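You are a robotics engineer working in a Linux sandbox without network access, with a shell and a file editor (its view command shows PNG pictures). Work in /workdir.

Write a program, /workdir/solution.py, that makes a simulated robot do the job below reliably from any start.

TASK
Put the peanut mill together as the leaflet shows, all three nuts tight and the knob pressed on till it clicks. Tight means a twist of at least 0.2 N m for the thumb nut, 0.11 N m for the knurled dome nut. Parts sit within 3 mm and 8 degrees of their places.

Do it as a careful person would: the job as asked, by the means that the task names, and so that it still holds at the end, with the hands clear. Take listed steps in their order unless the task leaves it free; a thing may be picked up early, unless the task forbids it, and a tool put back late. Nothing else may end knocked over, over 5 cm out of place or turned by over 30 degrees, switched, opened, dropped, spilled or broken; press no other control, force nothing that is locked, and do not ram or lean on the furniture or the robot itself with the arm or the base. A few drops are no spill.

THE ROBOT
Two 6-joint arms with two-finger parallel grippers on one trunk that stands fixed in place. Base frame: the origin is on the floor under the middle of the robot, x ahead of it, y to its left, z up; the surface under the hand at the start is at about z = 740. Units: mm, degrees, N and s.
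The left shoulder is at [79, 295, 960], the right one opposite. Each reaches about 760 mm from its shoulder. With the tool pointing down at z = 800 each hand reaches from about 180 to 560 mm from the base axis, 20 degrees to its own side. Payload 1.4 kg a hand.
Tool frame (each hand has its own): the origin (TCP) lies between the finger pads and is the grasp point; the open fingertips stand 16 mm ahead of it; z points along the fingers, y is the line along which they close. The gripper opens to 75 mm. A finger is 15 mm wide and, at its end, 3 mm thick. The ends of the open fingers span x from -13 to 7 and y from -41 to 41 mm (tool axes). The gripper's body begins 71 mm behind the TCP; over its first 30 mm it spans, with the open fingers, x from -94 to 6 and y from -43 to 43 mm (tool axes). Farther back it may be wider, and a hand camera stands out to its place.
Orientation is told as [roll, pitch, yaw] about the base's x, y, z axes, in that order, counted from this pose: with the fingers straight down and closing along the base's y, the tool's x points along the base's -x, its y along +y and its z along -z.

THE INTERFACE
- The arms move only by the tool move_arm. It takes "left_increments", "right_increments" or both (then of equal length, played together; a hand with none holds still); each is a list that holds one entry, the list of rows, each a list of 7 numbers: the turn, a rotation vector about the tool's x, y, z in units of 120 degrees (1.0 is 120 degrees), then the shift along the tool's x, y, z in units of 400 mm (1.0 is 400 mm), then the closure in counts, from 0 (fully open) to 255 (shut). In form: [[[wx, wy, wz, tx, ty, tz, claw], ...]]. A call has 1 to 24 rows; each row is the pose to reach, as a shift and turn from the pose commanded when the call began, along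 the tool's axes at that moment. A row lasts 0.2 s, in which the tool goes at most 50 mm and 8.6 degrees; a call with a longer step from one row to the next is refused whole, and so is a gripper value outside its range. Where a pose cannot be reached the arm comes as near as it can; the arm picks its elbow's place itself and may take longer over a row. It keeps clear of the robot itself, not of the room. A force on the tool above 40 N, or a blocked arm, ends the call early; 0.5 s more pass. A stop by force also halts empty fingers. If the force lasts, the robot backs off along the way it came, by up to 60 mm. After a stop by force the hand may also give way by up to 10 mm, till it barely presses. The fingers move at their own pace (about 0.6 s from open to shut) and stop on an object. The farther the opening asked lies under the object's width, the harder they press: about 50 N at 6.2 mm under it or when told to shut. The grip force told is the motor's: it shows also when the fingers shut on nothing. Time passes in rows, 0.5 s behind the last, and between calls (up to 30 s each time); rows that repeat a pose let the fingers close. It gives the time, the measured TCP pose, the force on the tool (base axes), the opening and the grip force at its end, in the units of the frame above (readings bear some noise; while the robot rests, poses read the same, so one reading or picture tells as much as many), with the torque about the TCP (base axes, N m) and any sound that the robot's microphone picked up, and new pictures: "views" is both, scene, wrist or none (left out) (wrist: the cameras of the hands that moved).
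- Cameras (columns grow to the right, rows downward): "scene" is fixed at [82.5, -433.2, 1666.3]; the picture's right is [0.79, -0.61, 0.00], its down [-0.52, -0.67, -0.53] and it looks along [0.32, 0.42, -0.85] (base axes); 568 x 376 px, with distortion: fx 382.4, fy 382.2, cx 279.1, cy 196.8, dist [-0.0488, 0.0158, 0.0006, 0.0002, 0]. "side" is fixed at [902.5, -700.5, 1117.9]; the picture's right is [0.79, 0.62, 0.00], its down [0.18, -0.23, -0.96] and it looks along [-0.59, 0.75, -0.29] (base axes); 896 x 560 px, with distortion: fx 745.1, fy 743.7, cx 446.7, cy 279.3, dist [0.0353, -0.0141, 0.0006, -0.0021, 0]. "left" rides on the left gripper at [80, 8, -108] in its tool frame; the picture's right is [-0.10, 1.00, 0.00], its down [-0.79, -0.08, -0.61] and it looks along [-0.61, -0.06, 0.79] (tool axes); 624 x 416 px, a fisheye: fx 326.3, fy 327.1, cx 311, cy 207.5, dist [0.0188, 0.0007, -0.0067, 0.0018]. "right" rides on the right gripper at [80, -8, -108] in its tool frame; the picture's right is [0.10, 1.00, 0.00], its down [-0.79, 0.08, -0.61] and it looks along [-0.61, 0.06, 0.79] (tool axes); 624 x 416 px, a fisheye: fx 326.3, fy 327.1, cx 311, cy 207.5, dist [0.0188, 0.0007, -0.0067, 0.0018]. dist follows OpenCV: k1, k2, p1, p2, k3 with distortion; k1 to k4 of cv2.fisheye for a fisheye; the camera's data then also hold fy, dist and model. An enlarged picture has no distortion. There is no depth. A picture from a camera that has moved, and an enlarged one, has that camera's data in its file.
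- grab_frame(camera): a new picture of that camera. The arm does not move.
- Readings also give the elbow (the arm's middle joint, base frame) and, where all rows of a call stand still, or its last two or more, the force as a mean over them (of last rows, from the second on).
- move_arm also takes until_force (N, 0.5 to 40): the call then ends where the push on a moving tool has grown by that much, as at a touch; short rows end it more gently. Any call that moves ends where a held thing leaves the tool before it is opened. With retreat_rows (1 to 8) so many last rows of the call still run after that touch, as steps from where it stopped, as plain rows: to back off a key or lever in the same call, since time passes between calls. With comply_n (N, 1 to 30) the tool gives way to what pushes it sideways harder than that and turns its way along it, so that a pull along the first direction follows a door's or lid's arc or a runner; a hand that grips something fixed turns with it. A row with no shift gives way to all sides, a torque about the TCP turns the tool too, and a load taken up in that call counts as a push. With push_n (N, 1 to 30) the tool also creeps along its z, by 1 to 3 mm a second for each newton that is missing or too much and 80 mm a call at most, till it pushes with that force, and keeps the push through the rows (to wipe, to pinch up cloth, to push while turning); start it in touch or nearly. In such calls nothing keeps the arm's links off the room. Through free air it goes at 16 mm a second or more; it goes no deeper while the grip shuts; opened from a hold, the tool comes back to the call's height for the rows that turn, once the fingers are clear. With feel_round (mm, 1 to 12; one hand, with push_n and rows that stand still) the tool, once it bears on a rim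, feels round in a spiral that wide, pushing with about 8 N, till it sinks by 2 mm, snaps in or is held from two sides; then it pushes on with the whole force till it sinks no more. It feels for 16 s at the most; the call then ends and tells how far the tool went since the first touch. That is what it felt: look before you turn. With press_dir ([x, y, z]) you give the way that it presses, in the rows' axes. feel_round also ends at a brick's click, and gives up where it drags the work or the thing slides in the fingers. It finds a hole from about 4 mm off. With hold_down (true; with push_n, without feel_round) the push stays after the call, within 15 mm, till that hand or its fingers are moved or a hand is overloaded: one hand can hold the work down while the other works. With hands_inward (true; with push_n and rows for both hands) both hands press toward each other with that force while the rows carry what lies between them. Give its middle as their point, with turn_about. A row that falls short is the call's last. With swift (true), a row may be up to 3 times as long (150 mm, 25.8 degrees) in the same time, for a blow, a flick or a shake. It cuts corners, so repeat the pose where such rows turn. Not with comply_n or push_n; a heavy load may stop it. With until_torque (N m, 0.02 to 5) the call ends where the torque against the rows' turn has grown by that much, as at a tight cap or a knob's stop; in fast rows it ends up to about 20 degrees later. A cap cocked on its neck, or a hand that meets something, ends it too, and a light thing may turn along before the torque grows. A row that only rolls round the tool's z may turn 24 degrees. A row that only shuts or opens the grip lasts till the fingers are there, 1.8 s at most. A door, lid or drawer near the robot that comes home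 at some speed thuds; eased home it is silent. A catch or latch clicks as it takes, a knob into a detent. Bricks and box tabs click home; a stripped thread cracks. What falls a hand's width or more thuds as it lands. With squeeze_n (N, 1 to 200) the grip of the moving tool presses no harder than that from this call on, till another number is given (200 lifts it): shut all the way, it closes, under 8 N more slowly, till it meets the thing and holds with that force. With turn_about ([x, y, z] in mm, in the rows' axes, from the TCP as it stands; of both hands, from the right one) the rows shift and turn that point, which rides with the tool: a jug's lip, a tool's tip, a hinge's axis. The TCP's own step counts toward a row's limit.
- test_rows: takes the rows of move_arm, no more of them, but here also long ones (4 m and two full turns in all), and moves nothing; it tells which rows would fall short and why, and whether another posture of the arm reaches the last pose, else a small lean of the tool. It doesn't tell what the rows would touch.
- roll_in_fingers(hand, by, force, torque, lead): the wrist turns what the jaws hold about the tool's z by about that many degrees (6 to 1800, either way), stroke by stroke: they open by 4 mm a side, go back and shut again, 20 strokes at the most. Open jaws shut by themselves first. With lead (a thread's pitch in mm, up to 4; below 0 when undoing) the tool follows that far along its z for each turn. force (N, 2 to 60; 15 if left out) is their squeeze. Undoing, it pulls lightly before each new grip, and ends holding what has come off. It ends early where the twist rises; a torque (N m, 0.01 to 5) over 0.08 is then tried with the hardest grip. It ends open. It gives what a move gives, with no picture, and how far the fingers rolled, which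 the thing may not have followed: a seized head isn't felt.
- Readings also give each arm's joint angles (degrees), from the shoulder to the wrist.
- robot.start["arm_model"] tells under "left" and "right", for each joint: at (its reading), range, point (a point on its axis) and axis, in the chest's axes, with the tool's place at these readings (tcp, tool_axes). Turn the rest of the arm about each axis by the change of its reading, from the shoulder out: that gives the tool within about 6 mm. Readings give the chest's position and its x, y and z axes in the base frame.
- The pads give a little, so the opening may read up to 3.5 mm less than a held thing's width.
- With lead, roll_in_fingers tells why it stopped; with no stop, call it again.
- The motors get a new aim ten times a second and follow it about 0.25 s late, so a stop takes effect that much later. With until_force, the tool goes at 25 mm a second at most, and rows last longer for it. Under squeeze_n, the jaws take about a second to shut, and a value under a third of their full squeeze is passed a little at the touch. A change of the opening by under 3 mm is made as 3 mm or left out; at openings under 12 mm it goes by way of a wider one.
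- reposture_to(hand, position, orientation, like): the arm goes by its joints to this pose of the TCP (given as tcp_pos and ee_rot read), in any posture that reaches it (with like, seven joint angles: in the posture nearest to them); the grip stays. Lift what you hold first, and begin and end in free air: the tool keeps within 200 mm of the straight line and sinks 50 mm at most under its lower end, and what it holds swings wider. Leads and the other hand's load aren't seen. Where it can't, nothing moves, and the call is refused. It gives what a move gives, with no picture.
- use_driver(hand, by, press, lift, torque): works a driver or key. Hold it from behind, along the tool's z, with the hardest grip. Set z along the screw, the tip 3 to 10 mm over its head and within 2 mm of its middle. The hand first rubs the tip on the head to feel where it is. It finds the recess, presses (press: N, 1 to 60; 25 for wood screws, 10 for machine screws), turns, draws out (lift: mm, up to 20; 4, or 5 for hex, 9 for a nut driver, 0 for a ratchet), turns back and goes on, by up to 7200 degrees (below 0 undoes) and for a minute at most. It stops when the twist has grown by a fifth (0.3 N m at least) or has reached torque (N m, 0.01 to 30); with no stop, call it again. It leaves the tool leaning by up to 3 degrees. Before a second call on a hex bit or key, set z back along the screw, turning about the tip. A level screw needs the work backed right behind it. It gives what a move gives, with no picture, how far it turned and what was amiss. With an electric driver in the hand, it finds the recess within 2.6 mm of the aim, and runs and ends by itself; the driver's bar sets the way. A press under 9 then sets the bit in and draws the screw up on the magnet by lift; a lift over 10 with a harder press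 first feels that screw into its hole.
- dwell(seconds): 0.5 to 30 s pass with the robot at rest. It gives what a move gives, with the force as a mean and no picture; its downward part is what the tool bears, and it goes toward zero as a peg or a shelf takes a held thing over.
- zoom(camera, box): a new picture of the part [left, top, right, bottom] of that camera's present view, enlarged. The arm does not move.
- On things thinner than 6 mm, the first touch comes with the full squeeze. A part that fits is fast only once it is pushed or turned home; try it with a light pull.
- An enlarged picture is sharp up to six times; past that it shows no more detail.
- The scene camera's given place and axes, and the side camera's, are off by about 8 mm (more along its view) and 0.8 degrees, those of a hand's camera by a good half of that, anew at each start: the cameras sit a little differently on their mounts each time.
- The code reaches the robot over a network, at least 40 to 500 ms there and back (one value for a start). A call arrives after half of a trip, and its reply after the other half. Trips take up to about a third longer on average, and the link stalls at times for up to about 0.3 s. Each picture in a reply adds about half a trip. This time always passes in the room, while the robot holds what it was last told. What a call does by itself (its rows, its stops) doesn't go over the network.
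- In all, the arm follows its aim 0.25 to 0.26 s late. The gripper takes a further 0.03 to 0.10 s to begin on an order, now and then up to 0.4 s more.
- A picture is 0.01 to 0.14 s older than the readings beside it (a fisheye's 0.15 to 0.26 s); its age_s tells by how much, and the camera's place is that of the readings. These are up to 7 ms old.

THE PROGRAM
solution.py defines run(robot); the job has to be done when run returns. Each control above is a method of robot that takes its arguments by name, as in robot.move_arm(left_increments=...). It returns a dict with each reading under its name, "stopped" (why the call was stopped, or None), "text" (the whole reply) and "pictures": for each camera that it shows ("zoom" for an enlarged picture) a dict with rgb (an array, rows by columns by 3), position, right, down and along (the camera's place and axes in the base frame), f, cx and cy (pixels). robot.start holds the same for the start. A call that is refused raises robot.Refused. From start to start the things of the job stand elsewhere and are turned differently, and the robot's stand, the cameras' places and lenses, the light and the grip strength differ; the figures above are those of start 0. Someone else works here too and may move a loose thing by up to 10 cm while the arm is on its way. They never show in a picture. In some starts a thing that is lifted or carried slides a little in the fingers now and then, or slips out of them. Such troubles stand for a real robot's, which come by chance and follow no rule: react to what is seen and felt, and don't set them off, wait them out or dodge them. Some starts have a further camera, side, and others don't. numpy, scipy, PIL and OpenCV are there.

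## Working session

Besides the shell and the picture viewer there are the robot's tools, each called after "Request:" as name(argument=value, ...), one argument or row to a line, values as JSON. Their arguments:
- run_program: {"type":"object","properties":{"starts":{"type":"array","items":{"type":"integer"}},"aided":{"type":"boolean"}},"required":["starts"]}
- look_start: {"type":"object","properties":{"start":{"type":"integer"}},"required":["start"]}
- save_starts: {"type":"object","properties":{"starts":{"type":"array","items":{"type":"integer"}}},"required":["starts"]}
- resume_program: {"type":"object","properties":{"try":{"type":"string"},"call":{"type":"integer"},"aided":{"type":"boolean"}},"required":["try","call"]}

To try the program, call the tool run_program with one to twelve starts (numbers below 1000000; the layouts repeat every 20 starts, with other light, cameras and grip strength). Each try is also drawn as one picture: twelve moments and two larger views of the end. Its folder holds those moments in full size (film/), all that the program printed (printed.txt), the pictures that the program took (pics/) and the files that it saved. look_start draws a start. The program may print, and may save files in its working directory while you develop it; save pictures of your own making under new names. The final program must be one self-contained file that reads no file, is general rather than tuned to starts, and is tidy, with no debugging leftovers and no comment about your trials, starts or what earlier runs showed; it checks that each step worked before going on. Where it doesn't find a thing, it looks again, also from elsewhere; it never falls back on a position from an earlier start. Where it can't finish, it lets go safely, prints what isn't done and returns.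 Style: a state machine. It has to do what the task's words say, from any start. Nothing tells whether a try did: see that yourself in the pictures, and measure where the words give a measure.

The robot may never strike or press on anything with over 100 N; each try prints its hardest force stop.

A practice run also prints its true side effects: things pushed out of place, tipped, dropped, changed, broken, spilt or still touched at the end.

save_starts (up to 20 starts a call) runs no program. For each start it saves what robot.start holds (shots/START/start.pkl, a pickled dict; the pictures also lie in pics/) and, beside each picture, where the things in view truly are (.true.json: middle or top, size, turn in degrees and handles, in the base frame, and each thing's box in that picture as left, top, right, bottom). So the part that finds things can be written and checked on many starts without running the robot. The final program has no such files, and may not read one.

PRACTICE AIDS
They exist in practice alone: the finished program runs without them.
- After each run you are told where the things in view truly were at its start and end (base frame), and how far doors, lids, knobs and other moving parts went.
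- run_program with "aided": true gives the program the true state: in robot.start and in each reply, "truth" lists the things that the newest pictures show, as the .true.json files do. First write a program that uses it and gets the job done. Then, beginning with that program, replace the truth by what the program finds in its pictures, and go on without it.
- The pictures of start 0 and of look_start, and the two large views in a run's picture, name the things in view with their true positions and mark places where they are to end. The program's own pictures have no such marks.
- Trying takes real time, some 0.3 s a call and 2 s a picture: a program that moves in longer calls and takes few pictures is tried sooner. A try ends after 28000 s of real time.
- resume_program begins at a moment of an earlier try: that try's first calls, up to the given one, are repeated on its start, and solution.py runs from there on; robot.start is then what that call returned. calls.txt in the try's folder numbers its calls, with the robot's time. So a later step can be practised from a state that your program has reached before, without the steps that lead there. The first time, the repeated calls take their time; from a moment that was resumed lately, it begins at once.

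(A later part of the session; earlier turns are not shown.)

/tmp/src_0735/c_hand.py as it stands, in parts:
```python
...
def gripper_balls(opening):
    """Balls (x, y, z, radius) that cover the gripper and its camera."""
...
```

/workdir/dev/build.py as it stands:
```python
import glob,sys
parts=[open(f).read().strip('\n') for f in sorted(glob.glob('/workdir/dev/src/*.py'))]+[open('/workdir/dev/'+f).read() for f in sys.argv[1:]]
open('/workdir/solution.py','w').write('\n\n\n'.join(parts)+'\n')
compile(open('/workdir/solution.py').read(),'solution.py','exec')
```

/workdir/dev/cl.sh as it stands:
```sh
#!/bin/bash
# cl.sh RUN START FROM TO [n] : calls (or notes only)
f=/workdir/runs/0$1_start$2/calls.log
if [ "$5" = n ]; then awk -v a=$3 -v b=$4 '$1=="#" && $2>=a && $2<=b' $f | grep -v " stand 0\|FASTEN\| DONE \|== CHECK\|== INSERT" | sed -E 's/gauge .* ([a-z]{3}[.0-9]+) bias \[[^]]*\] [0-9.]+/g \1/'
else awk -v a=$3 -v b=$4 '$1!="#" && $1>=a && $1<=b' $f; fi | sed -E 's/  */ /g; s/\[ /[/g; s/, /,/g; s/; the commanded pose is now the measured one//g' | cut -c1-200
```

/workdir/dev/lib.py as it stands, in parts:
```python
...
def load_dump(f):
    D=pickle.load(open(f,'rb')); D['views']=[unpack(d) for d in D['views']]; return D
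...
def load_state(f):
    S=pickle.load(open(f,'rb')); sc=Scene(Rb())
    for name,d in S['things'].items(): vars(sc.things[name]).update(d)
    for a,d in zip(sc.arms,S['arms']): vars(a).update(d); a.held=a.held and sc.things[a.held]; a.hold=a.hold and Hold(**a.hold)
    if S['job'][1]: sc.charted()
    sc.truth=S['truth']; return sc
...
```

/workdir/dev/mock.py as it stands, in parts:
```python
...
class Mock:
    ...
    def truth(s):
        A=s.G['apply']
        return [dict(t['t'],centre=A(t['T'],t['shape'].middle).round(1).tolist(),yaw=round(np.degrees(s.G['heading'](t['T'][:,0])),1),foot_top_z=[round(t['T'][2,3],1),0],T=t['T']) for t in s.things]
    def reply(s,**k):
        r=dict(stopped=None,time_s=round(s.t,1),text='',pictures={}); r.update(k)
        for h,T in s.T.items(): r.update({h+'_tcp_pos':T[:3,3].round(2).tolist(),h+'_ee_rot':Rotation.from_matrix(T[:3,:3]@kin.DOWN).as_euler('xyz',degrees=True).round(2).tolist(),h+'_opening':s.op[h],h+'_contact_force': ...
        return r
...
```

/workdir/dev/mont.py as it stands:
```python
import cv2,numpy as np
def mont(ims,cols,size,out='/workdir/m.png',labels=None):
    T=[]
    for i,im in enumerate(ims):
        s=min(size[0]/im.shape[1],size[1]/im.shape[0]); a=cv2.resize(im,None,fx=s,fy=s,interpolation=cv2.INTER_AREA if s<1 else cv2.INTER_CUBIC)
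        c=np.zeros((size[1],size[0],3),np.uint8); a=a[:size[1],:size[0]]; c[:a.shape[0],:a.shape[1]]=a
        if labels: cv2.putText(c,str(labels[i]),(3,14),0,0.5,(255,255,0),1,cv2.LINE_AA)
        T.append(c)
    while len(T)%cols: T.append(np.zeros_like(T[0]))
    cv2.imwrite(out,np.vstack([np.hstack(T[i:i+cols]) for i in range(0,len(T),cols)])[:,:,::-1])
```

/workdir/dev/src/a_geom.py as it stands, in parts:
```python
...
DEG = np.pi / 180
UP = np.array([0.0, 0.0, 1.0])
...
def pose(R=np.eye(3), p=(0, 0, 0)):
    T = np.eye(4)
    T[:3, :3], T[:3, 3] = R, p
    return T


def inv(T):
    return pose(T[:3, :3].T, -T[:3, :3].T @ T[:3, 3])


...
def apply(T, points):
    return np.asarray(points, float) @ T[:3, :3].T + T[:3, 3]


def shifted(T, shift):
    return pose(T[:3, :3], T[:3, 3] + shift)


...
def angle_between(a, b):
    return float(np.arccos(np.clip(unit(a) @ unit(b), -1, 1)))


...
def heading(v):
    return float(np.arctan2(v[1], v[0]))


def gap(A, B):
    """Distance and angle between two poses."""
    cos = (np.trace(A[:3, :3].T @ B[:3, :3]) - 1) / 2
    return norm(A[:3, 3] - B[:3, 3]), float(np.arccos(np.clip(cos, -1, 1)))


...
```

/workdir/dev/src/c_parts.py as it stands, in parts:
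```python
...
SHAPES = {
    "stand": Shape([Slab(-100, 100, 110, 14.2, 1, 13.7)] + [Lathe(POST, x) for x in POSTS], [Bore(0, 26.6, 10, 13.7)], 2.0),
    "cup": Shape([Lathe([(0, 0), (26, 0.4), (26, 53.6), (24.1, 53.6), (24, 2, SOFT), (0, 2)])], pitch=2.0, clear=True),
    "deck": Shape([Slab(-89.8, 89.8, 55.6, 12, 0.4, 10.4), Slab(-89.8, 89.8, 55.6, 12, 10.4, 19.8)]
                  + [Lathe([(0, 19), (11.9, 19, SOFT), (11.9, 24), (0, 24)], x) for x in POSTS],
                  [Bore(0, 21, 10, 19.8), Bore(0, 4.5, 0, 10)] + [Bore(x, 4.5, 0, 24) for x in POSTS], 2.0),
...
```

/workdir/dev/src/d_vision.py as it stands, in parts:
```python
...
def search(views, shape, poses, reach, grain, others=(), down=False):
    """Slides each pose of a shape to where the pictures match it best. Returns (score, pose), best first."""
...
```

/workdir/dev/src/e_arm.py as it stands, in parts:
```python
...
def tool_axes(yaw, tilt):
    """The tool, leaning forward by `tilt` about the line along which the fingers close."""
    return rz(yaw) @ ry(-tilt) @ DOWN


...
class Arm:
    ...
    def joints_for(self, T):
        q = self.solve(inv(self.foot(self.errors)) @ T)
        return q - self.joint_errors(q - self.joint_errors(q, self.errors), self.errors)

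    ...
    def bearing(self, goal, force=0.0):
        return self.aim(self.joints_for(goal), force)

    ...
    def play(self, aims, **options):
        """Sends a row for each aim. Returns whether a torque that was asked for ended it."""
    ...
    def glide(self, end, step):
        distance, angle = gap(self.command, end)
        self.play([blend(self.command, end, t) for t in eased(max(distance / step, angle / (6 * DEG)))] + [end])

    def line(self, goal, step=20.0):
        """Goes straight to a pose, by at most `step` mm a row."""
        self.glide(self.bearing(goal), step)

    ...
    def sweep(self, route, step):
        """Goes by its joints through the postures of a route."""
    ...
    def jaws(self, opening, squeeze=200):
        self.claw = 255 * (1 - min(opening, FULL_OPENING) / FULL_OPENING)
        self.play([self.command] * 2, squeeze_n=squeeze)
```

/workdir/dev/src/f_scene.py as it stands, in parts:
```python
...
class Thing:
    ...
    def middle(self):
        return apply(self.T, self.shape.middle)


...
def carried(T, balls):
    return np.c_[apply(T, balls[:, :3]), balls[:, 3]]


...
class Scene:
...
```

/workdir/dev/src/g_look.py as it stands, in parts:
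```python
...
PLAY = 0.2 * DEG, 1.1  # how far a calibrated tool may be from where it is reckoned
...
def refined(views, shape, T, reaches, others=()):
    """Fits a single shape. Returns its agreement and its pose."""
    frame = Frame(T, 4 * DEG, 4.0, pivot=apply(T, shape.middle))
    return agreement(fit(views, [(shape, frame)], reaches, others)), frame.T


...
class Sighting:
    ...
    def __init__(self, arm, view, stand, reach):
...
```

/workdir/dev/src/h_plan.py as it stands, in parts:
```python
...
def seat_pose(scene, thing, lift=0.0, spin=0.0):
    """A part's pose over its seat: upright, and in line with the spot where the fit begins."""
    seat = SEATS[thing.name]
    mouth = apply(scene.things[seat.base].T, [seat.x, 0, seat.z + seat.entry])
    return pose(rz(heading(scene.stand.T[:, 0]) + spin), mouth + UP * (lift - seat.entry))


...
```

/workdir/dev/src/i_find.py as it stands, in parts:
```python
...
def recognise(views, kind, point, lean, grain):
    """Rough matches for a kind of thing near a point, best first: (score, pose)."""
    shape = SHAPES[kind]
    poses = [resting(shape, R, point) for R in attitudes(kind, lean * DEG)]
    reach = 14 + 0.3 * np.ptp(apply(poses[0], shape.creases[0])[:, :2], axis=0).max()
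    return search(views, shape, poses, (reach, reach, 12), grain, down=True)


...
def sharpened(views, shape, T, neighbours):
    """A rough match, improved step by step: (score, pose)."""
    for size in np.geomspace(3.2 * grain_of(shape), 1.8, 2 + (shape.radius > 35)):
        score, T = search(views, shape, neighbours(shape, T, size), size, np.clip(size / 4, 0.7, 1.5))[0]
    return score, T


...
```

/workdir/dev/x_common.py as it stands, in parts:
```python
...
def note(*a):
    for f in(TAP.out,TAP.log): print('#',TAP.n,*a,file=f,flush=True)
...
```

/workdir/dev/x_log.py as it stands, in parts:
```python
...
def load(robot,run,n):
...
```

View /workdir/m.png

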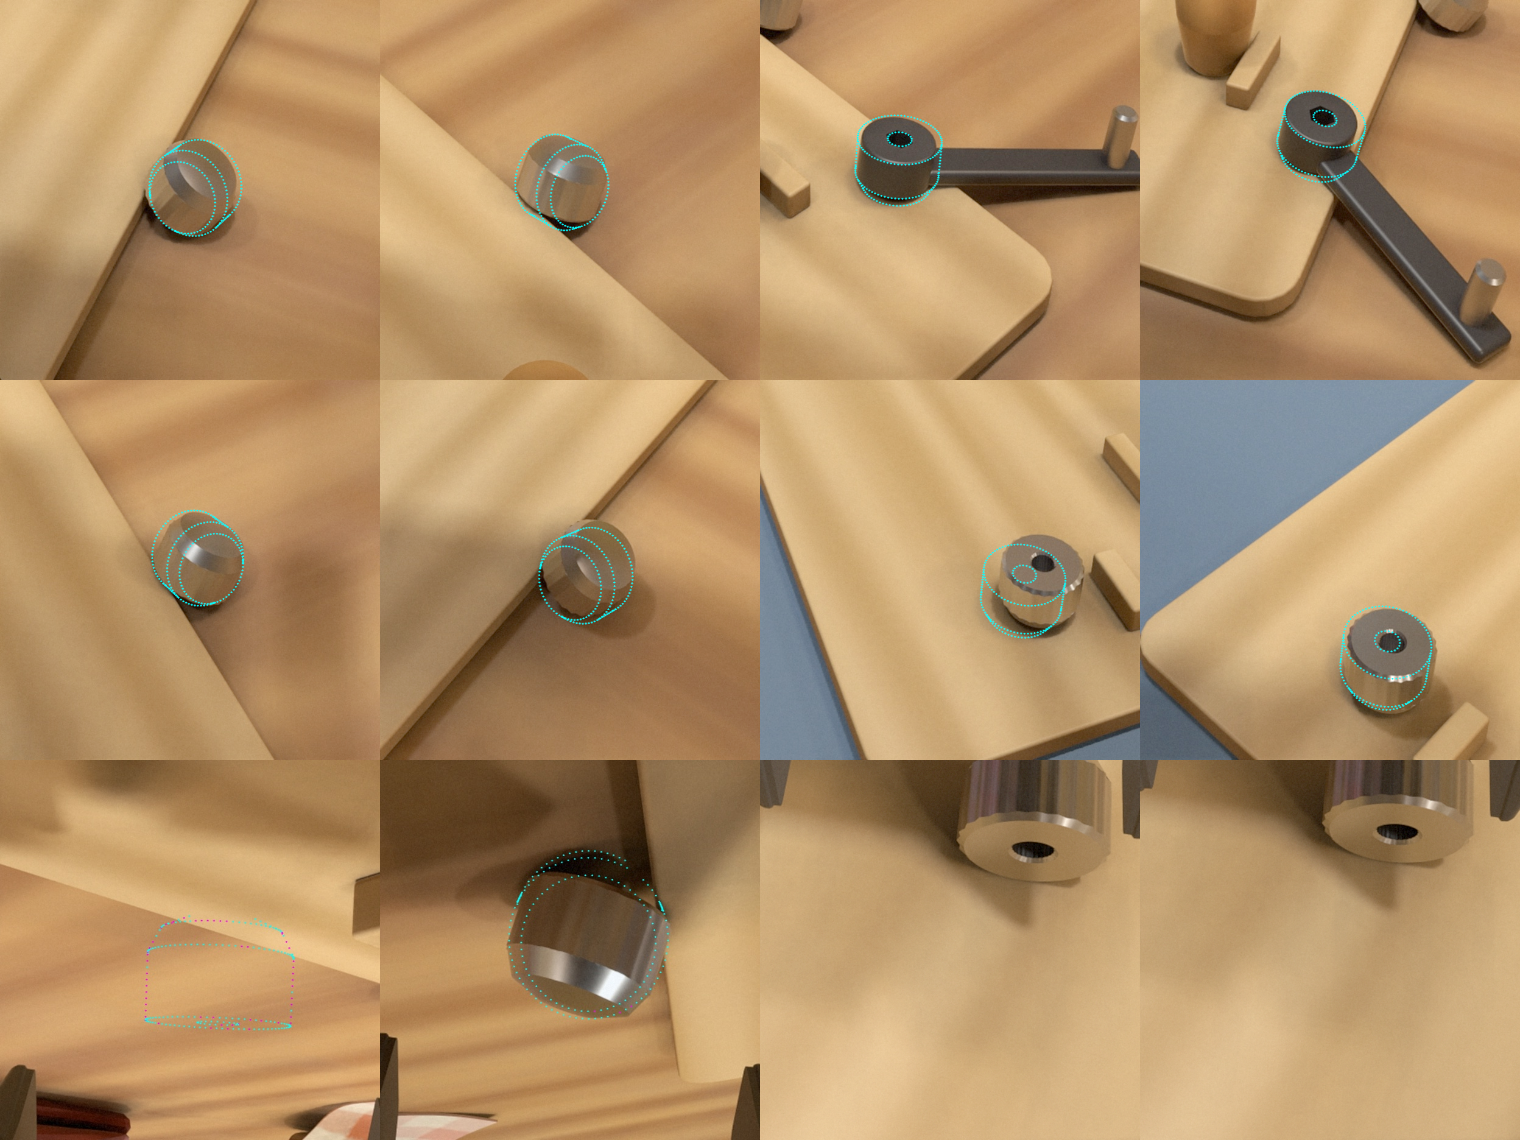

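```bash
cd /workdir/dev; sed -n 4,88p src/g_look.py; ./cl.sh 24 82 1475 1479 | cut -c1-120; grep -h " close " ../runs/02[34]_*/notes.log | awk '{k=($4=="left"||$4=="right")?$5:$4; s=($4=="left"||$4=="right")?$6:$5; a[k]=a[k]" "s} END{for(k in a){n=split(a[k],v," "); asort(v); print k, n, v[1],v[2],v[3]}}' 2>/dev/null || grep -h " close " ../runs/02[34]_*/notes.log | sed 's/left //;s/right //' | sort -k4,4 -k5,5n | awk '{c[$4]++; if(c[$4]<=3) a[$4]=a[$4]" "$5} END{for(k in a) print k,c[k],a[k]}'
```

```text
PLAY = 0.2 * DEG, 1.1  # how far a calibrated tool may be from where it is reckoned


def view_pose(arm, target, distance, zenith, yaw, aside=20 * DEG):
    """The tool pose whose camera sees a target `aside` from the direction of the fingers."""
    R = tool_axes(yaw, zenith - aside)
    return pose(R, target - distance * tool_axes(yaw, zenith)[:, 2] - R @ arm.mount[:3, 3])


def look_from(scene, arm, target, yaw, zenith=68 * DEG, distance=270.0):
    """Brings a camera as near as it can get to the given line of sight on a target."""
    obstacles, options = scene.obstacles(arm), []
    for turn, dip, farther in product(range(-75, 76, 15), (0, -10, 10, -20, 20, -32, 30, -42), (0, -30, 30, -60, 60, 100, 160)):
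        options.append((-(turn / 25) ** 2 - (dip / 15) ** 2 - (farther / 50) ** 2, distance + farther, zenith + dip * DEG, yaw + turn * DEG))
    for margin, (_, *sight) in product((30, 14), best_first(options)):
        T = view_pose(arm, target, *sight)
        if arm.slack(T) > 5 * DEG and scene.clearance(arm, T, obstacles, FULL_OPENING) > margin:
            scene.travel(arm, T)
            if arm.opening < FULL_OPENING - 3:
                arm.jaws(FULL_OPENING)
            return
    raise Trouble(f"the {arm.name} camera finds no place to look from")


def snap(scene, arm, centre=None, radius=0.0, play=PLAY):
    """A hand camera's view: all of it, or a ball in it enlarged."""
    if centre is None:
        picture = scene.robot.grab_frame(camera=arm.name)["pictures"][arm.name]
    else:
        local = apply(inv(arm.T @ arm.mount), centre)
        size = np.array(arm.lens["rgb"].shape[1::-1])
        half = np.clip(arm.lens["f"] * np.arctan(radius / norm(local)), size[0] / 12, size[1] / 2 - 1)
        middle = np.clip(lens_pixels(arm.lens, local), half, size - half)
        box = np.r_[middle - half, middle + half].round().astype(int).tolist()
        picture = scene.robot.zoom(camera=arm.name, box=box)["pictures"]["zoom"]
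    arm.read = camera_pose(picture) @ inv(arm.told_mount)
    view = View(picture, Frame(arm.T, *play), arm.mount)
    other = scene.other(arm)
    view.hands = [(gripper_shape(round(arm.opening)), view.frame), (gripper_shape(round(other.opening)), Frame(other.T))]
    return view


def fit(views, placed, reaches, others=()):
    """Fits (shape, frame) pairs to pictures, looking ever less far for their edges. Returns the last matches."""
    for reach in reaches:
        bodies = [(shape, frame.T) for shape, frame in placed] + list(others)
        outlines = [(view, frame, *view.outline(shape, frame.T, bodies)) for view in views for shape, frame in placed]
        matches = [Match(*outline, reach) for outline in outlines if len(outline[2]) > 7]
        if matches:
            adjust(matches, reach * np.array([0.4, 0.3, 0.22, 0.16]))
    return matches


def agreement(matches, frame=None):
    """The share of a frame's edge points that the pictures confirm, from 0 to 1."""
    trust = [m.residuals(0.3)[3] for m in matches if frame in (None, m.frame)]
    return float(np.concatenate(trust).mean() / 0.87) if trust else 0.0


def refined(views, shape, T, reaches, others=()):
    """Fits a single shape. Returns its agreement and its pose."""
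    frame = Frame(T, 4 * DEG, 4.0, pivot=apply(T, shape.middle))
    return agreement(fit(views, [(shape, frame)], reaches, others)), frame.T


def slid(views, shape, T, reach, others=()):
    """The pose that matches best among those that differ from T by a shift, and in the phase of a coil."""
    return search(views, shape, [T @ pose(rz(phase)) for phase in shape.phases], reach, 0.55 * shape.pitch, others)[0][1]


def nudged(shape, T, size, hinge=None):
    """A pose, and the ones next to it in which the shape's ends have moved by `size` mm. It may lean only about a given hinge."""
    steps, axes = np.array([0, -size, size]), np.eye(3)[:2] if hinge is None else [hinge @ T[:3, :3]]
    leans = np.array(list(product(steps / shape.radius, repeat=len(axes)))) @ axes
    return [T @ about(shape.middle, rot(lean) @ rz(spin)) for spin, lean in product([0] if shape.round else steps / shape.radius, leans)]


def hunt(views, shape, T, reach, size, others=(), hinge=None):
    """Like `refined`, but it also tries poses that lie too far off for a fit to find."""
    found = T
    for step in np.geomspace(size, 2, int(np.log(size / 2) / 0.65) + 2):
        grain = np.clip(step / 4, 0.6, 3) * min(shape.pitch, 1)
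        found = search(views, shape, nudged(shape, found, step, hinge), reach, grain, others)[0][1]
        reach = np.minimum(reach, step / 2)
1475 3011.9 r pick>pick>jaws 2 squeeze_n=200 [502.3,-217.1,931.9] [4.0,-27.8,-31.8] F [-0.3,-0.8,0.8] M [0.0,0.0,0.02] 4
1476 3014.7 r pick>travel>sweep 10 [584.8,-260.2,821.6] [-16.0,-6.8,27.6] F [-9.9,-2.1,-1.1] M [0.07,-0.08,-0.01] 44.7 0
1478 3018.2 r park>travel>sweep 12 [357.4,-374.4,989.8] [-0.9,-24.5,-0.1] F [4.2,-0.5,2.2] M [-0.09,0.0,0.01] 44.7 0.1 
1479 3020.8 l look_from>travel>sweep 9 [370.3,124.4,984.4] [0.9,-34.8,-45.9] F [0.8,1.0,0.3] M [0.0,0.0,0.08] 74.8 0.0 
spacer 6 0.99 1.0 1.0
nut 15 0.98 0.98 0.98
hopper 7 0.87 0.88 0.91
shaft 20 0.84 0.85 0.85
lid 8 0.89 0.94 0.94
the 9 fingers fingers fingers
auger 23 0.82 0.87 0.91
ring 20 0.98 0.99 0.99
deck 20 0.83 0.86 0.87
knob 7 0.72 0.77 0.95
crank 7 0.91 0.91 0.91
cup 22 0.81 0.88 0.88
dome 11 0.63 0.84 0.93
seal 19 0.98 0.98 0.99
```

```bash
cd /workdir/dev; sed -n 88,92p src/g_look.py; grep -n "^def search" -A42 src/d_vision.py; cat > t31.py <<'E'
from lib import *
for f in ('0190','1390'):
    D=load_dump(f'/workdir/runs/024_start82/{f}_measure_dome.pkl'); views=D['views']; shape=SHAPES['dome']; R0=[v.frame.T for v in views]
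    def att(T): return f"lean {angle_between(T[:3,2],UP)/DEG:.0f} hd {heading(T[:,2])/DEG:.0f}"
    def go(rough,nb):
        for v,p in zip(views,R0): v.frame.__init__(p,*PLAY)
        s,T=refined(views,shape,sharpened(views,shape,rough,nb)[1],(2.5,1.5,1)); return f'{s:.2f} {att(T)} {apply(T,shape.middle).round()}'
    for lean in (0,28,60):
        for sc,T in recognise(views,'dome',D['point'],lean,.6)[:3]:
            print(f,lean,round(sc,3),att(T),apply(T,shape.middle).round(),'->',go(T,swivelled),'|',go(T,nudged))
E
python3 t31.py
```

```text
        reach = np.minimum(reach, step / 2)
    near, far = (refined(views, shape, start, (1.8, 1), others) for start in (T, found))
    usual, rival = (search(views, shape, [result[1]], 0.5, 0.5, others)[0][0] for result in (near, far))
    return far if rival > 1.06 * usual and far[0] > near[0] else near

143:def search(views, shape, poses, reach, grain, others=(), down=False):
144-    """Slides each pose of a shape to where the pictures match it best. Returns (score, pose), best first."""
145-    middles = np.array([apply(T, shape.middle) for T in poses])
146-    radius = shape.radius + 1.3 * np.max(reach) + norm(middles - middles.mean(0), axis=1).max()
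147-    patches = [Patch(view, middles.mean(0), 1.15 * radius, grain, down) for view in views]
148-    shifts = shift_grid(reach, grain * np.array([0.8, 0.8, 1.4 if down else 0.8]))
149-    results, traced = [], None
150-    for T in poses:
151-        if traced is None or gap(T, traced)[1] > 12 * DEG:
152-            traced, outlines = T, [view.outline(shape, T, others) for view in views]
153-        scores = sum(patch.scores(apply(T, points), tangents @ T[:3, :3].T, shifts)
154-                     for patch, (points, tangents) in zip(patches, outlines))
155-        count = sum(len(points) for points, _ in outlines) + 10
156-        results.append((scores.max() / count, shifted(T, shifts[scores.argmax()])))
157-    return best_first(results)
158-
159-
160-class Match:
161-    """The colour steps that one picture shows across the edges of one shape, within `reach` mm."""
162-
163-    def __init__(self, view, frame, points, tangents, reach, weight=1.0):
164-        self.view, self.frame, self.points, self.weight = view, frame, points, weight
165-        M = inv(view.T) @ frame.T
166-        X = apply(M, points)
167-        self.depth = float(norm(X, axis=1).mean())
168-        rays = unit(X)
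169-        self.normals = unit(np.cross(rays, tangents @ M[:3, :3].T))
170-        along = np.cross(self.normals, rays)
171-        self.pixel = self.depth / view.f
172-        step = max(0.7 * self.pixel, reach / 20)
173-        n = max(int(reach / step), 5) + 2
174-        lines = rays[:, None] + self.normals[:, None] * (np.arange(-n, n + 1) * step / self.depth)[:, None]
175-        spread = max(self.pixel, 0.3) / self.depth
176-        pixels = [view.pixels(lines + k * spread * along[:, None]) for k in (-1, 0, 1)]
177-        profile = sum(view.sample(p) for p in pixels) / 3
178-        slope = norm(profile[:, 2:] - profile[:, :-2], axis=2) * view.shows(pixels[1][:, 1:-1])
179-        left, mid, right = slope[:, :-2], slope[:, 1:-1], slope[:, 2:]
180-        peaks = np.where((mid > left) & (mid >= right) & (left > 0) & (right > 0), mid, 0)
181-        fine = 0.5 * (right - left) / np.maximum(2 * mid - left - right, 1e-6)
182-        order = np.argsort(-peaks, axis=1)[:, :5]
183-        peaks = np.take_along_axis(peaks, order, 1)
184-        self.found = (order - (n - 2) + np.clip(np.take_along_axis(fine, order, 1), -1, 1)) * step
185-        self.strength = peaks ** 3 / (peaks ** 3 + 0.035 ** 3 + (0.25 * peaks[:, :1]) ** 3)
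0190 0 0.374 lean 0 hd 0 [ 608. -450.  753.] -> 0.80 lean 7 hd -107 [ 608. -450.  753.] | 0.77 lean 22 hd 137 [ 607. -449.  754.]
0190 28 0.413 lean 28 hd 159 [ 607. -450.  753.] -> 0.77 lean 29 hd 159 [ 606. -449.  755.] | 0.77 lean 46 hd 135 [ 607. -449.  754.]
0190 28 0.404 lean 28 hd 132 [ 607. -449.  753.] -> 0.76 lean 28 hd 140 [ 607. -449.  755.] | 0.80 lean 55 hd 156 [ 608. -450.  752.]
0190 28 0.398 lean 28 hd -90 [ 607. -450.  756.] -> 0.98 lean 28 hd -80 [ 609. -450.  753.] | 0.98 lean 28 hd -80 [ 609. -450.  753.]
0190 60 0.405 lean 60 hd 160 [ 606. -448.  752.] -> 0.81 lean 62 hd 167 [ 608. -450.  752.] | 0.81 lean 61 hd 168 [ 608. -450.  751.]
0190 60 0.396 lean 60 hd 145 [ 605. -449.  752.] -> 0.81 lean 62 hd 167 [ 608. -450.  752.] | 0.83 lean 65 hd 171 [ 607. -450.  752.]
0190 60 0.391 lean 60 hd 176 [ 606. -449.  752.] -> 0.82 lean 61 hd 166 [ 608. -450.  752.] | 0.80 lean 62 hd 168 [ 608. -450.  752.]
1390 0 0.293 lean 0 hd 0 [ 610. -455.  747.] -> 0.80 lean 7 hd -99 [ 610. -454.  751.] | 0.80 lean 18 hd -130 [ 609. -453.  752.]
1390 28 0.339 lean 28 hd -173 [ 610. -454.  750.] -> 0.81 lean 31 hd 175 [ 607. -453.  753.] | 0.81 lean 52 hd 172 [ 610. -455.  748.]
1390 28 0.335 lean 28 hd 159 [ 610. -454.  750.] -> 0.82 lean 32 hd 175 [ 607. -454.  753.] | 0.82 lean 55 hd 179 [ 609. -454.  750.]
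1390 28 0.315 lean 28 hd 132 [ 610. -454.  750.] -> 0.81 lean 30 hd 137 [ 608. -453.  753.] | 0.79 lean 54 hd 161 [ 611. -456.  747.]
1390 60 0.368 lean 60 hd 176 [ 608. -452.  753.] -> 0.83 lean 60 hd 177 [ 608. -453.  752.] | 0.84 lean 60 hd 176 [ 608. -453.  751.]
1390 60 0.315 lean 60 hd 160 [ 608. -452.  754.] -> 0.83 lean 60 hd 178 [ 608. -453.  752.] | 0.84 lean 57 hd 176 [ 608. -453.  752.]
1390 60 0.309 lean 60 hd -168 [ 609. -453.  752.] -> 0.83 lean 61 hd 178 [ 609. -452.  751.] | 0.83 lean 57 hd 175 [ 608. -453.  752.]
```

```bash
cd /workdir/dev; grep -E "^# 15(1|2)" ../runs/024_start85/notes.log | cut -c1-220; ls ../runs/024_start85 | grep -E "^15[12]|state_15"; cat > t31.py <<'E'
from lib import *
for s,n in ((85,1520),(83,None)):
    import glob
    f=f'/workdir/runs/024_start{s}/state_{n}.pkl' if n else max(glob.glob(f'/workdir/runs/024_start{s}/state_*.pkl'),key=lambda f:int(f.split('_')[-1][:-4]))
    sc=load_state(f)
    for k in('stand','crank','knob','dome'):
        t=sc.things[k]; u=sc.truth[k]; print(s,k,t.middle.round(1),round(heading(t.T[:,0])/DEG,1),u['centre'],u['yaw'],u['tilt'])
E
python3 t31.py
```

```text
# 1515 stand 0.81 [442.52 -27.96] lean 0 yaw 99 | [450, -27, 798] yaw -81 tilt 0 z [740, 856]
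# 1515 == ALIGN None t 2907 cpu 235
# 1520 gauge sta.84 cup.82 dec.93 sea.96 hop.92 nut.90 nut.88 lid.88 spa.97 cra.75 dom.94 kno.72 bias [-0.5 -0.2 -0.6] 0.6
# 1520 == FINISH None t 2915 cpu 237
1520_look.jpg
state_15.pkl
state_1505.pkl
state_1515.pkl
state_1520.pkl
85 stand [443.2 -27.  798.5] 99.1 [450.0, -27.0, 798.0] -81.0 0
85 crank [435.4   5.4 915.8] 102.6 [439.0, 6.0, 918.0] 107.0 4
85 knob [427.9  40.9 922.7] 102.6 [429.0, 39.0, 928.0] 78.0 4
85 dome [442.6 -27.1 929.8] 36.4 [449.0, -27.0, 930.0] 116.0 0
83 stand [413.  -85.4 798.5] 86.2 [413.0, -92.0, 798.0] 86.0 0
83 crank [412.8 -51.9 918.7] 88.0 [414.0, -57.0, 918.0] 86.0 4
83 knob [414.  -16.4 928.6] 88.0 [417.0, -22.0, 927.0] -78.0 4
83 dome [411.7 -85.2 929.7] -52.8 [411.0, -91.0, 930.0] -50.0 1
```

```bash
cd /workdir/dev; cat > t31.py <<'E'
from lib import *
import re,glob
for s in (80,81,82,83,84,85,87,90,93,95,98):
    L=[l for l in open(f'/workdir/runs/024_start{s}/notes.log') if 'gauge' in l and re.search(r'sea[.0-9]+ bias.* rel',l)]
    rows=[]
    for l in L:
        n=int(l.split()[1]); rel=np.fromstring(re.search(r'rel \[([^\]]*)\]',l)[1],sep=' '); tr=eval(re.search(r'(\[-?\d+, -?\d+, \d+\])',l)[1])
        if rel[2]<25 and tr[2]<860: rows.append((n,rel,np.array(tr)))
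    fs=sorted(int(f.split('_')[-1][:-4]) for f in glob.glob(f'/workdir/runs/024_start{s}/state_*.pkl'))
    out=[]
    for n,rel,tr in rows:
        k=min(f for f in fs if f>=n) if max(fs)>=n else fs[-1]; S=pickle.load(open(f'/workdir/runs/024_start{s}/state_{k}.pkl','rb'))
        out.append(np.r_[(tr-S['truth']['ring']['centre'])[:2]-rel[:2],np.subtract(S['truth']['ring']['centre'],S['truth']['deck']['centre'])[:2],(S['things']['ring']['T']-S['things']['deck']['T'])[:2,3]])
    m=np.mean(out,0); print(s,len(out),'err',m[:2].round(1),'true ring-deck',m[2:4].round(1),'mine',m[4:].round(1))
E
python3 t31.py; sed -n '/^class Frame/,/^def lens/p' src/d_vision.py | head -50
```

```text
80 24 err [-0.7  0.6] true ring-deck [0.3 0.3] mine [0.1 0.3]
81 24 err [-0.6  0.2] true ring-deck [0.  0.3] mine [-0.1  0.5]
82 22 err [-0.7  0.3] true ring-deck [0.3 0. ] mine [0.2 0.2]
83 12 err [0.1 0.3] true ring-deck [ 0.  -0.3] mine [0. 0.]
84 24 err [0.2 0.2] true ring-deck [ 0.  -0.7] mine [ 0.1 -0.2]
85 10 err [-0.7 -0.2] true ring-deck [0.8 1. ] mine [0.3 0.8]
87 2 err [ 0.7 -0.8] true ring-deck [-1.  1.] mine [0.2 0.1]
90 16 err [-0.3  0.3] true ring-deck [0. 0.] mine [0.  0.3]
93 4 err [-1.   0.6] true ring-deck [1. 0.] mine [0.2 0.5]
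95 24 err [-0.2  0.4] true ring-deck [-0.3  0. ] mine [-0.2  0.1]
98 24 err [-0.7  0.5] true ring-deck [ 0.3 -0.3] mine [0.1 0.3]
class Frame:
    """A pose that a fit may change against its parent, to within about `turn` and `shift` (base axes) of `home`."""

    def __init__(self, T, turn=0.0, shift=0.0, parent=None, pivot=None, home=None):
        self.T, self.parent = rigid(T), parent
        self.pivot = T[:3, 3].copy() if pivot is None else np.array(pivot, float)
        self.sigma = np.maximum(np.r_[np.broadcast_to(turn, 3), np.broadcast_to(shift, 3)], 1e-6)
        home = T if home is None else home
        self.moved = np.r_[rotvec(T[:3, :3] @ home[:3, :3].T), (T - home)[:3, 3]]

    def chain(self):
        return [self] + (self.parent.chain() if self.parent else [])


def lens_pixels(lens, rays):
```

```bash
cd /workdir/dev; cat > t31.py <<'E'
from lib import *
for s,n in ((80,572),(81,570),(82,616),(83,566),(84,591),(85,587),(95,567)):
    sc=load_state(f'/workdir/runs/024_start{s}/state_{n}.pkl'); a=sc.arms[0]; sh=sc.things['shaft']
    top=apply(inv(a.T)@sh.T,[0,0,121]); lift=(a.T@a.grip-seat_pose(sc,a.held))[2,3]
    f=carried(a.T,gripper_balls(round(a.opening)))
    print(s,'lift',round(lift,1),'top in tool',top.round(1),'finger over deck',round((f[:,2]-f[:,3]).min()-830,1),'seal in tool',apply(a.grip,[0,0,2]).round(1),sc.truth['shaft']['centre'],sc.truth['shaft']['tilt'],sc.truth['ring']['centre'])
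E
python3 t31.py; ls ../runs/024_start81/film | head -20
```

```text
80 lift 5.8 top in tool [-49.9  -0.1 -65. ] finger over deck 1.9 seal in tool [ 4.3 -0.  11.4] [426.0, -12.0, 871.0] 1 [425.0, -11.0, 830.0]
81 lift 8.4 top in tool [-48.4   0.7 -63.3] finger over deck 4.1 seal in tool [ 5.2  0.  10. ] [411.0, 46.0, 871.0] 1 [410.0, 47.0, 830.0]
82 lift 6.5 top in tool [-49.7   0.1 -63.7] finger over deck 3.1 seal in tool [ 4.8 -0.  11.7] [510.0, -8.0, 871.0] 1 [509.0, -7.0, 830.0]
83 lift 6.5 top in tool [-48.2   0.5 -64.1] finger over deck 3.6 seal in tool [ 5.6 -0.1 11.7] [414.0, -93.0, 871.0] 1 [413.0, -92.0, 830.0]
84 lift 10.1 top in tool [-44.9  -1.1 -62.4] finger over deck 6.9 seal in tool [ 5.5 -0.1 11.1] [417.0, -103.0, 871.0] 0 [416.0, -103.0, 830.0]
85 lift 5.6 top in tool [-48.4  -0.1 -64. ] finger over deck 3.5 seal in tool [ 6.2  0.  12.2] [450.0, -28.0, 871.0] 1 [450.0, -27.0, 830.0]
95 lift 8.0 top in tool [-48.2  -0.9 -63.5] finger over deck 4.1 seal in tool [ 5. -0. 11.] [445.0, -7.0, 871.0] 1 [443.0, -6.0, 830.0]
00_0s.png
01_45s.png
02_90s.png
03_144s.png
04_264s.png
05_424s.png
06_588s.png
07_765s.png
08_945s.png
09_1166s.png
10_1434s.png
11_1696s.png
```

```bash
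cd /workdir/runs; grep -h "push_n" -B1 -A1 024_start{80,83,85,87}/calls.log | sed -E 's/press_dir=\[[^]]*\]//; s/  */ /g' | cut -c1-260; grep -h "snap" 024_start{80,83,87}/calls.log | grep -v TEXT | sed -E 's/  */ /g'| cut -c1-200; cd ../dev; sed -n 1,58p x_common.py | cut -c1-220
```

```text
1525 2917.8 l _w>fasten>press_knob 7 [434.0, 51.8, 938.9] [-2.4, -26.8, -29.3] F [0.3, 1.7, 16.8] M [-0.34, 0.15, -0.02] 25.2 49.5 
1526 2920.0 l _w>fasten>press_knob 8 push_n=21 [431.0, 54.3, 934.2] [-2.7, -30.1, -29.1] F [0.3, 0.3, 22.1] M [-0.22, 0.33, 0.01] 25.2 50.3 
1527 2922.2 l _w>fasten>press_knob 8 push_n=24 [430.8, 55.0, 926.7] [-2.8, -34.2, -29.1] F [-0.4, 2.6, 23.2] M [-0.18, 0.31, -0.1] 25.5 50.1 heard: snap
# 1527 TEXT None ['heard: snap']
--
1409 2727.3 l _w>fasten>press_knob 8 [451.9, 35.1, 941.2] [-3.6, -27.9, -28.5] F [-1.1, 3.4, 17.6] M [-0.42, 0.16, -0.02] 25.5 51.9 
1410 2729.5 l _w>fasten>press_knob 8 push_n=21 [448.3, 36.6, 936.9] [-3.9, -30.5, -28.4] F [-0.1, 1.9, 21.5] M [-0.28, 0.3, -0.08] 25.5 52.3 
1411 2731.7 l _w>fasten>press_knob 8 push_n=24 [446.3, 38.6, 929.1] [-3.9, -33.4, -28.5] F [-2.5, 2.3, 24.7] M [-0.2, 0.34, -0.09] 25.5 51.6 heard: snap
# 1411 TEXT None ['heard: snap']
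--
1360 2738.1 l _w>fasten>press_knob 7 [405.0, 58.9, 928.1] [-3.5, -23.4, -27.3] F [0.6, 2.7, 22.1] M [-0.46, 0.08, 0.02] 25.1 55.9 
1361 2740.4 l _w>fasten>press_knob 8 push_n=27 [402.9, 60.2, 920.4] [-4.0, -28.0, -27.2] F [-1.5, 3.7, 27.9] M [-0.38, 0.19, -0.06] 25.4 55.6 heard: snap
# 1361 TEXT None ['heard: snap']
1527 2922.2 l _w>fasten>press_knob 8 push_n=24 press_dir=[0.8411397194391614, 0.04130573537984066, 0.5392381742852458] [430.8, 55.0, 926.7] [-2.8, -34.2, -29.1] F [-0.4, 2.6, 23.2] M [-0.18, 0.31, -0.
1363 2602.2 r _w>fasten>press_knob 7 [416.9, -24.3, 922.4] [-1.6, -24.0, 42.3] F [-1.7, 1.0, 21.1] M [-0.23, -0.12, -0.01] 25.5 57.6 heard: snap
1361 2740.4 l _w>fasten>press_knob 8 push_n=27 press_dir=[0.7791168218801384, 0.08438133524747846, 0.621173702055378] [402.9, 60.2, 920.4] [-4.0, -28.0, -27.2] F [-1.5, 3.7, 27.9] M [-0.38, 0.19, -0.0
import os,pickle,time,sys,traceback
cv2.setNumThreads(1); MOCK=globals().get('MOCK')
np.set_printoptions(precision=2,suppress=True,linewidth=190,legacy='1.25')
START=int(os.getcwd().split('start')[-1].split('_')[0]) if 'start' in os.getcwd() else -1
NAMES={'mill stand':'stand','catch cup':'cup','mill deck':'deck','burr ring':'ring','burr shaft':'shaft','feed auger':'auger','seal ring':'seal','mill hopper':'hopper','hopper lid':'lid','crank spacer':'spacer','mill cra
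class Tap:
    """wraps robot: counts calls, keeps truth"""
    def __init__(s,robot):
        global TAP; TAP=s
        s.r=robot; s.start=robot.start; s.Refused=robot.Refused; s.n=0; s.truth={}; s.time=0; s.log=open('calls.log','w'); s.out=open('notes.log','w'); s.data=[]; s.take(robot.start)
    def take(s,r):
        s.time=r.get('time_s',s.time)
        for t in r.get('truth') or []:
            n=NAMES.get(t['name'],t['name'])
            if n=='board': n='left board' if 'burr' in t['name'] else 'right board'
            if n=='nut': n='left nut' if t['centre'][1]>s.mid(r) else 'right nut'
            s.truth[n]=t
    def mid(s,r):
        for t in list(r['truth'])+list(s.truth.values()):
            if t['name']=='mill stand': return t['centre'][1]
        return 0
    def __getattr__(s,k):
        def f(**kw):
            r=getattr(s.r,k)(**kw); s.n+=1; s.take(r)
            extra=[l for l in r['text'].split('\n') if not l.startswith(('left_','right_','chest','time_s','left joints','right joints'))]
            h='left' if 'left_increments' in kw or kw.get('hand')=='left' else 'right'
            if k not in('zoom','grab_frame','test_rows'):
                who=[f.name for f in traceback.extract_stack()[:-1] if f.name not in('play','glide','logged','f')][-3:]
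                print(s.n,r.get('time_s'),h[0],'>'.join(who),*[len(b[0]) if 'incr' in a else f'{a}={b}' for a,b in kw.items()],r[h+'_tcp_pos'],r[h+'_ee_rot'],'F',r[h+'_contact_force'],'M',r[h+'_moment'],r[h+'_opening'],r
                if any(extra): note('TEXT',r['stopped'],extra)
            s.extra=extra
            return r
        return f
def note(*a):
    for f in(TAP.out,TAP.log): print('#',TAP.n,*a,file=f,flush=True)
def true_pose(t):
    sh=SHAPES[NAMES[t['name']]]; R=rz(t['yaw']*DEG); c=np.array(t['centre'])-R@sh.middle; c[2]=t['foot_top_z'][0]; return pose(R,c)
def brief(t): return f"{t['centre']} yaw {t['yaw']} tilt {t['tilt']} z {t['foot_top_z']}".replace('.0','') if t else ''
def overlay(name,matches):
    ims=[]
    for v in {id(m.view):m.view for m in matches}.values():
        im=(255*(v.rgb/255)**0.75).astype(np.uint8)
        for m in matches:
            if m.view is v:
                W,_,_,tr=m.residuals(0.3)
                for u,t in zip(v.project(W),tr): cv2.circle(im,(int(u[0]*16),int(u[1]*16)),12,(0,255,255) if t>0.4 else (255,0,255),-1,cv2.LINE_AA,4)
        ims.append(cv2.copyMakeBorder(im[::-1,::-1],0,max(0,624-im.shape[0]),0,0,0)[:624])
    if ims: cv2.imwrite(name+'.jpg',np.hstack(ims)[...,::-1])
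def after(owner,name):
    def deco(g):
        f=owner[name] if isinstance(owner,dict) else getattr(owner,name)
        def logged(*a,**k):
            r=f(*a,**k); g(r,*a,**k); return r
        owner.__setitem__(name,logged) if isinstance(owner,dict) else setattr(owner,name,logged)
    return deco
@after(Arm,'play')
def _(r,a,*x,**k): TAP.data.append((TAP.n,a.name,a.command,a.read))
@after(globals(),'fit')
```

```bash
cd /workdir/dev
python3 - <<'E'
import json,glob
seen={}
for f in glob.glob('/workdir/shots/1/pics/*true.json'):
    d=json.load(open(f))
    for t in (d if isinstance(d,list) else d.get('things',d)): seen[t['name']+str(t['centre'][1]>0)]=t['centre']
print({k[:12]:v[:2] for k,v in seen.items() if v[1]<50 and v[0]<560})
E
cat > x_halt.py <<'E'
def run(robot):
    sc=Scene(robot); a=sc.arms[1]; l=sc.arms[0]
    def say(t): print(t,a.read[:3,3].round(1),a.command[:3,3].round(1),round(gap(a.read,a.command)[1]/DEG,1),a.reply['right_contact_force'],a.reply['stopped'],a.reply['time_s'],[x[:200] for x in a.reply['text'].split('\n') if not x.startswith(('left_','right_','chest','time'))])
    def repo():
        try:
            r=robot.reposture_to(hand='right',position=a.reply['right_tcp_pos'],orientation=a.reply['right_ee_rot'],like=a.reply['right_joint angles']); a.note(r); a.command=a.read.copy(); say('repo')
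        except Exception as e: print('refused',repr(e)[:300])
    print([k for k in robot.start if 'joint' in k])
    T=pose(tool_axes(0,15*DEG),[310,-300,800]); a.sweep([a.joints_for(shifted(T,150*UP)),a.joints_for(T)],40); a.jaws(0); say('air')
    repo(); a.line(shifted(T,-10*UP)); say('air2')
    for w in (5,-5):
        try: a.play([shifted(a.command,w*UP)],until_force=0.5)
        except Trouble: pass
        say('uf air')
    for k in range(16):
        a.line(shifted(T,-(20+4*k)*UP),4)
        if a.reply['right_contact_force'][2]>2.5: break
    g=a.T; say('touch')
    for how in ('repo','uf'):
        a.glide(a.bearing(g,-15*UP),6); a.play([a.command]*8,push_n=22); say('pushed')
        if how=='repo': repo()
        else:
            try: a.play([shifted(a.command,5*UP)],until_force=0.5)
            except Trouble: pass
            say('uf')
        a.line(shifted(g,30*UP),8); say('up'); a.line(g,6)
    r=robot.test_rows(right_increments=[[[0,0,0,0,0,-0.5,0],[0,0,0,0,1.25,-0.55,0]]]); print({k:str(v)[:400] for k,v in r.items()})
    r=robot.test_rows(right_increments=[[[0,0,0,0,0,-0.1,0]]]); print({k:str(v)[:200] for k,v in r.items()})
E
python3 build.py x_halt.py
```

```text
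{'hopper lidFa': [488.0, -186.0], 'crank spacer': [405.0, -205.0], 'mill crankFa': [418.0, -283.0], 'thumb nutFal': [376.0, -136.0], 'crank knobFa': [558.0, -368.0]}
```

Request:
run_program(
  starts=[1],
  aided=true,
)

```text
start 1: the program crashed; ended at 35 s after 20 calls; force stops 0; side effects: none; picture: runs/025_start1/film.png
truly, at the start (base frame, mm): mill stand middle [482.0, 93.0, 798.0], turned -134.0 degrees; catch cup middle [508.0, 520.0, 767.0], turned -15.0 degrees; mill deck middle [610.0, 375.0, 761.0], turned -90.0 degrees; burr ring middle [478.0, 342.0, 759.0], turned -108.0 degrees; burr shaft middle [530.0, 370.0, 809.0], turned -90.0 degrees; feed auger middle [405.0, 315.0, 764.0], turned 28.0 degrees; seal ring middle [425.0, 437.0, 760.0], turned -90.0 degrees; mill hopper middle [607.0, -225.0, 774.0], turned -90.0 degrees; hopper lid middle [488.0, -186.0, 761.0], turned -132.0 degrees; crank spacer middle [405.0, -205.0, 760.0], turned -90.0 degrees; mill crank middle [418.0, -283.0, 760.0], turned 41.0 degrees; thumb nut middle [487.0, 276.0, 756.0], turned 169.0 degrees; thumb nut middle [376.0, -136.0, 756.0], turned 78.0 degrees; knurled dome nut middle [607.0, -409.0, 749.0], turned 89.0 degrees; crank knob middle [558.0, -368.0, 759.0], turned -44.0 degrees; burr board middle [510.0, 375.0, 749.0], turned -90.0 degrees
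truly, at the end (base frame, mm): mill stand middle [482.0, 93.0, 798.0], turned -134.0 degrees; catch cup middle [508.0, 520.0, 767.0], turned -15.0 degrees; mill deck middle [610.0, 375.0, 761.0], turned -90.0 degrees; burr ring middle [478.0, 342.0, 759.0], turned -108.0 degrees; burr shaft middle [530.0, 370.0, 809.0], turned -90.0 degrees; feed auger middle [405.0, 315.0, 764.0], turned 28.0 degrees; seal ring middle [425.0, 437.0, 760.0], turned -90.0 degrees; mill hopper middle [607.0, -225.0, 774.0], turned -90.0 degrees; hopper lid middle [488.0, -186.0, 761.0], turned -132.0 degrees; crank spacer middle [405.0, -205.0, 760.0], turned -90.0 degrees; mill crank middle [418.0, -283.0, 760.0], turned 41.0 degrees; thumb nut middle [487.0, 276.0, 756.0], turned 169.0 degrees; thumb nut middle [376.0, -136.0, 756.0], turned 78.0 degrees; knurled dome nut middle [607.0, -409.0, 749.0], turned 89.0 degrees; crank knob middle [558.0, -368.0, 759.0], turned -44.0 degrees; crank board middle [510.0, -225.0, 749.0], turned -90.0 degrees
 0.0 [-0.6, 0.9, -0.1] None 5.7 []
air2 [ 311.7 -299.2  790.4] [ 312.  -299.4  789. ] 0.3 [-1.8, -0.1, 1.2] None 6.7 ["right joints allow a turn about the tool's z of: [120.0, -120.0]"]
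uf air [ 311.3 -299.7  790.9] [ 311.3 -299.7  790.9] 0.0 [-0.6, 0.3, 0.5] stopped in row 1 (right hand): the force on the tool changed by as much as was asked; the commanded pose now lies on the row's line, as far along as the tool got 7.7 ["right joints allow a turn about the tool's z of: [120.0, -120.0]", "stopped in row 1 (right hand): the force on the tool changed by as much as was asked; the commanded pose now lies on the row's line, as far along as the tool got"]
uf air [ 311.3 -299.4  790.3] [ 311.3 -299.4  790.3] 0.0 [-0.4, 0.1, -0.1] stopped in row 1 (right hand): the force on the tool changed by as much as was asked; the commanded pose now lies on the row's line, as far along as the tool got 8.7 ["right joints allow a turn about the tool's z of: [120.0, -120.0]", "stopped in row 1 (right hand): the force on the tool changed by as much as was asked; the commanded pose now lies on the row's line, as far along as the tool got"]
touch [ 313.2 -299.3  753.3] [ 311.7 -299.3  750.8] 0.2 [-1.2, -0.7, 4.8] None 22.2 ["right joints allow a turn about the tool's z of: [120.0, -120.0]"]
pushed [ 312.  -299.7  753.3] [ 284.5 -299.4  739.7] 5.3 [-3.0, 0.7, 22.7] None 27.0 ["right joints allow a turn about the tool's z of: [120.0, -120.0]"]
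repo [ 313.3 -299.3  754. ] [ 313.3 -299.3  754. ] 0.0 [3.5, 1.2, -2.2] None 27.9 []
up [ 310.3 -299.8  781.2] [ 313.4 -299.4  783.4] 0.5 [-1.3, 0.2, -0.6] None 29.9 ["right joints allow a turn about the tool's z of: [120.0, -120.0]"]
Traceback (most recent call last):
  File "solution.py", line 2482, in run
    a.glide(a.bearing(g,-15*UP),6); a.play([a.command]*8,push_n=22); say('pushed')
    ~~~~~~~^^^^^^^^^^^^^^^^^^^^^^^
  File "solution.py", line 819, in glide
    self.play([blend(self.command, end, t) for t in eased(max(distance / step, angle / (6 * DEG)))] + [end])
    ~~~~~~~~~^^^^^^^^^^^^^^^^^^^^^^^^^^^^^^^^^^^^^^^^^^^^^^^^^^^^^^^^^^^^^^^^^^^^^^^^^^^^^^^^^^^^^^^^^^^^^^^
  File "solution.py", line 811, in play
    raise Trouble(f"the {self.name} arm stopped: {stop}")
<run_path>.Trouble: the right arm stopped: out of reach
```

```bash
cd /workdir/dev
cat > x_halt.py <<'E'
def run(robot):
    for rows in ([[0,0,0,0,0,-0.1,0],[0,0,0,0,0.75,-0.1,0]],[[0,0,0,0,0,-0.1,0]],[[0,0,0,0.5,0,0.3,0]]):
        r=robot.test_rows(right_increments=[rows]); print({k:str(v)[:400] for k,v in r.items()})
E
python3 build.py x_halt.py
```

```text
(no output)
```

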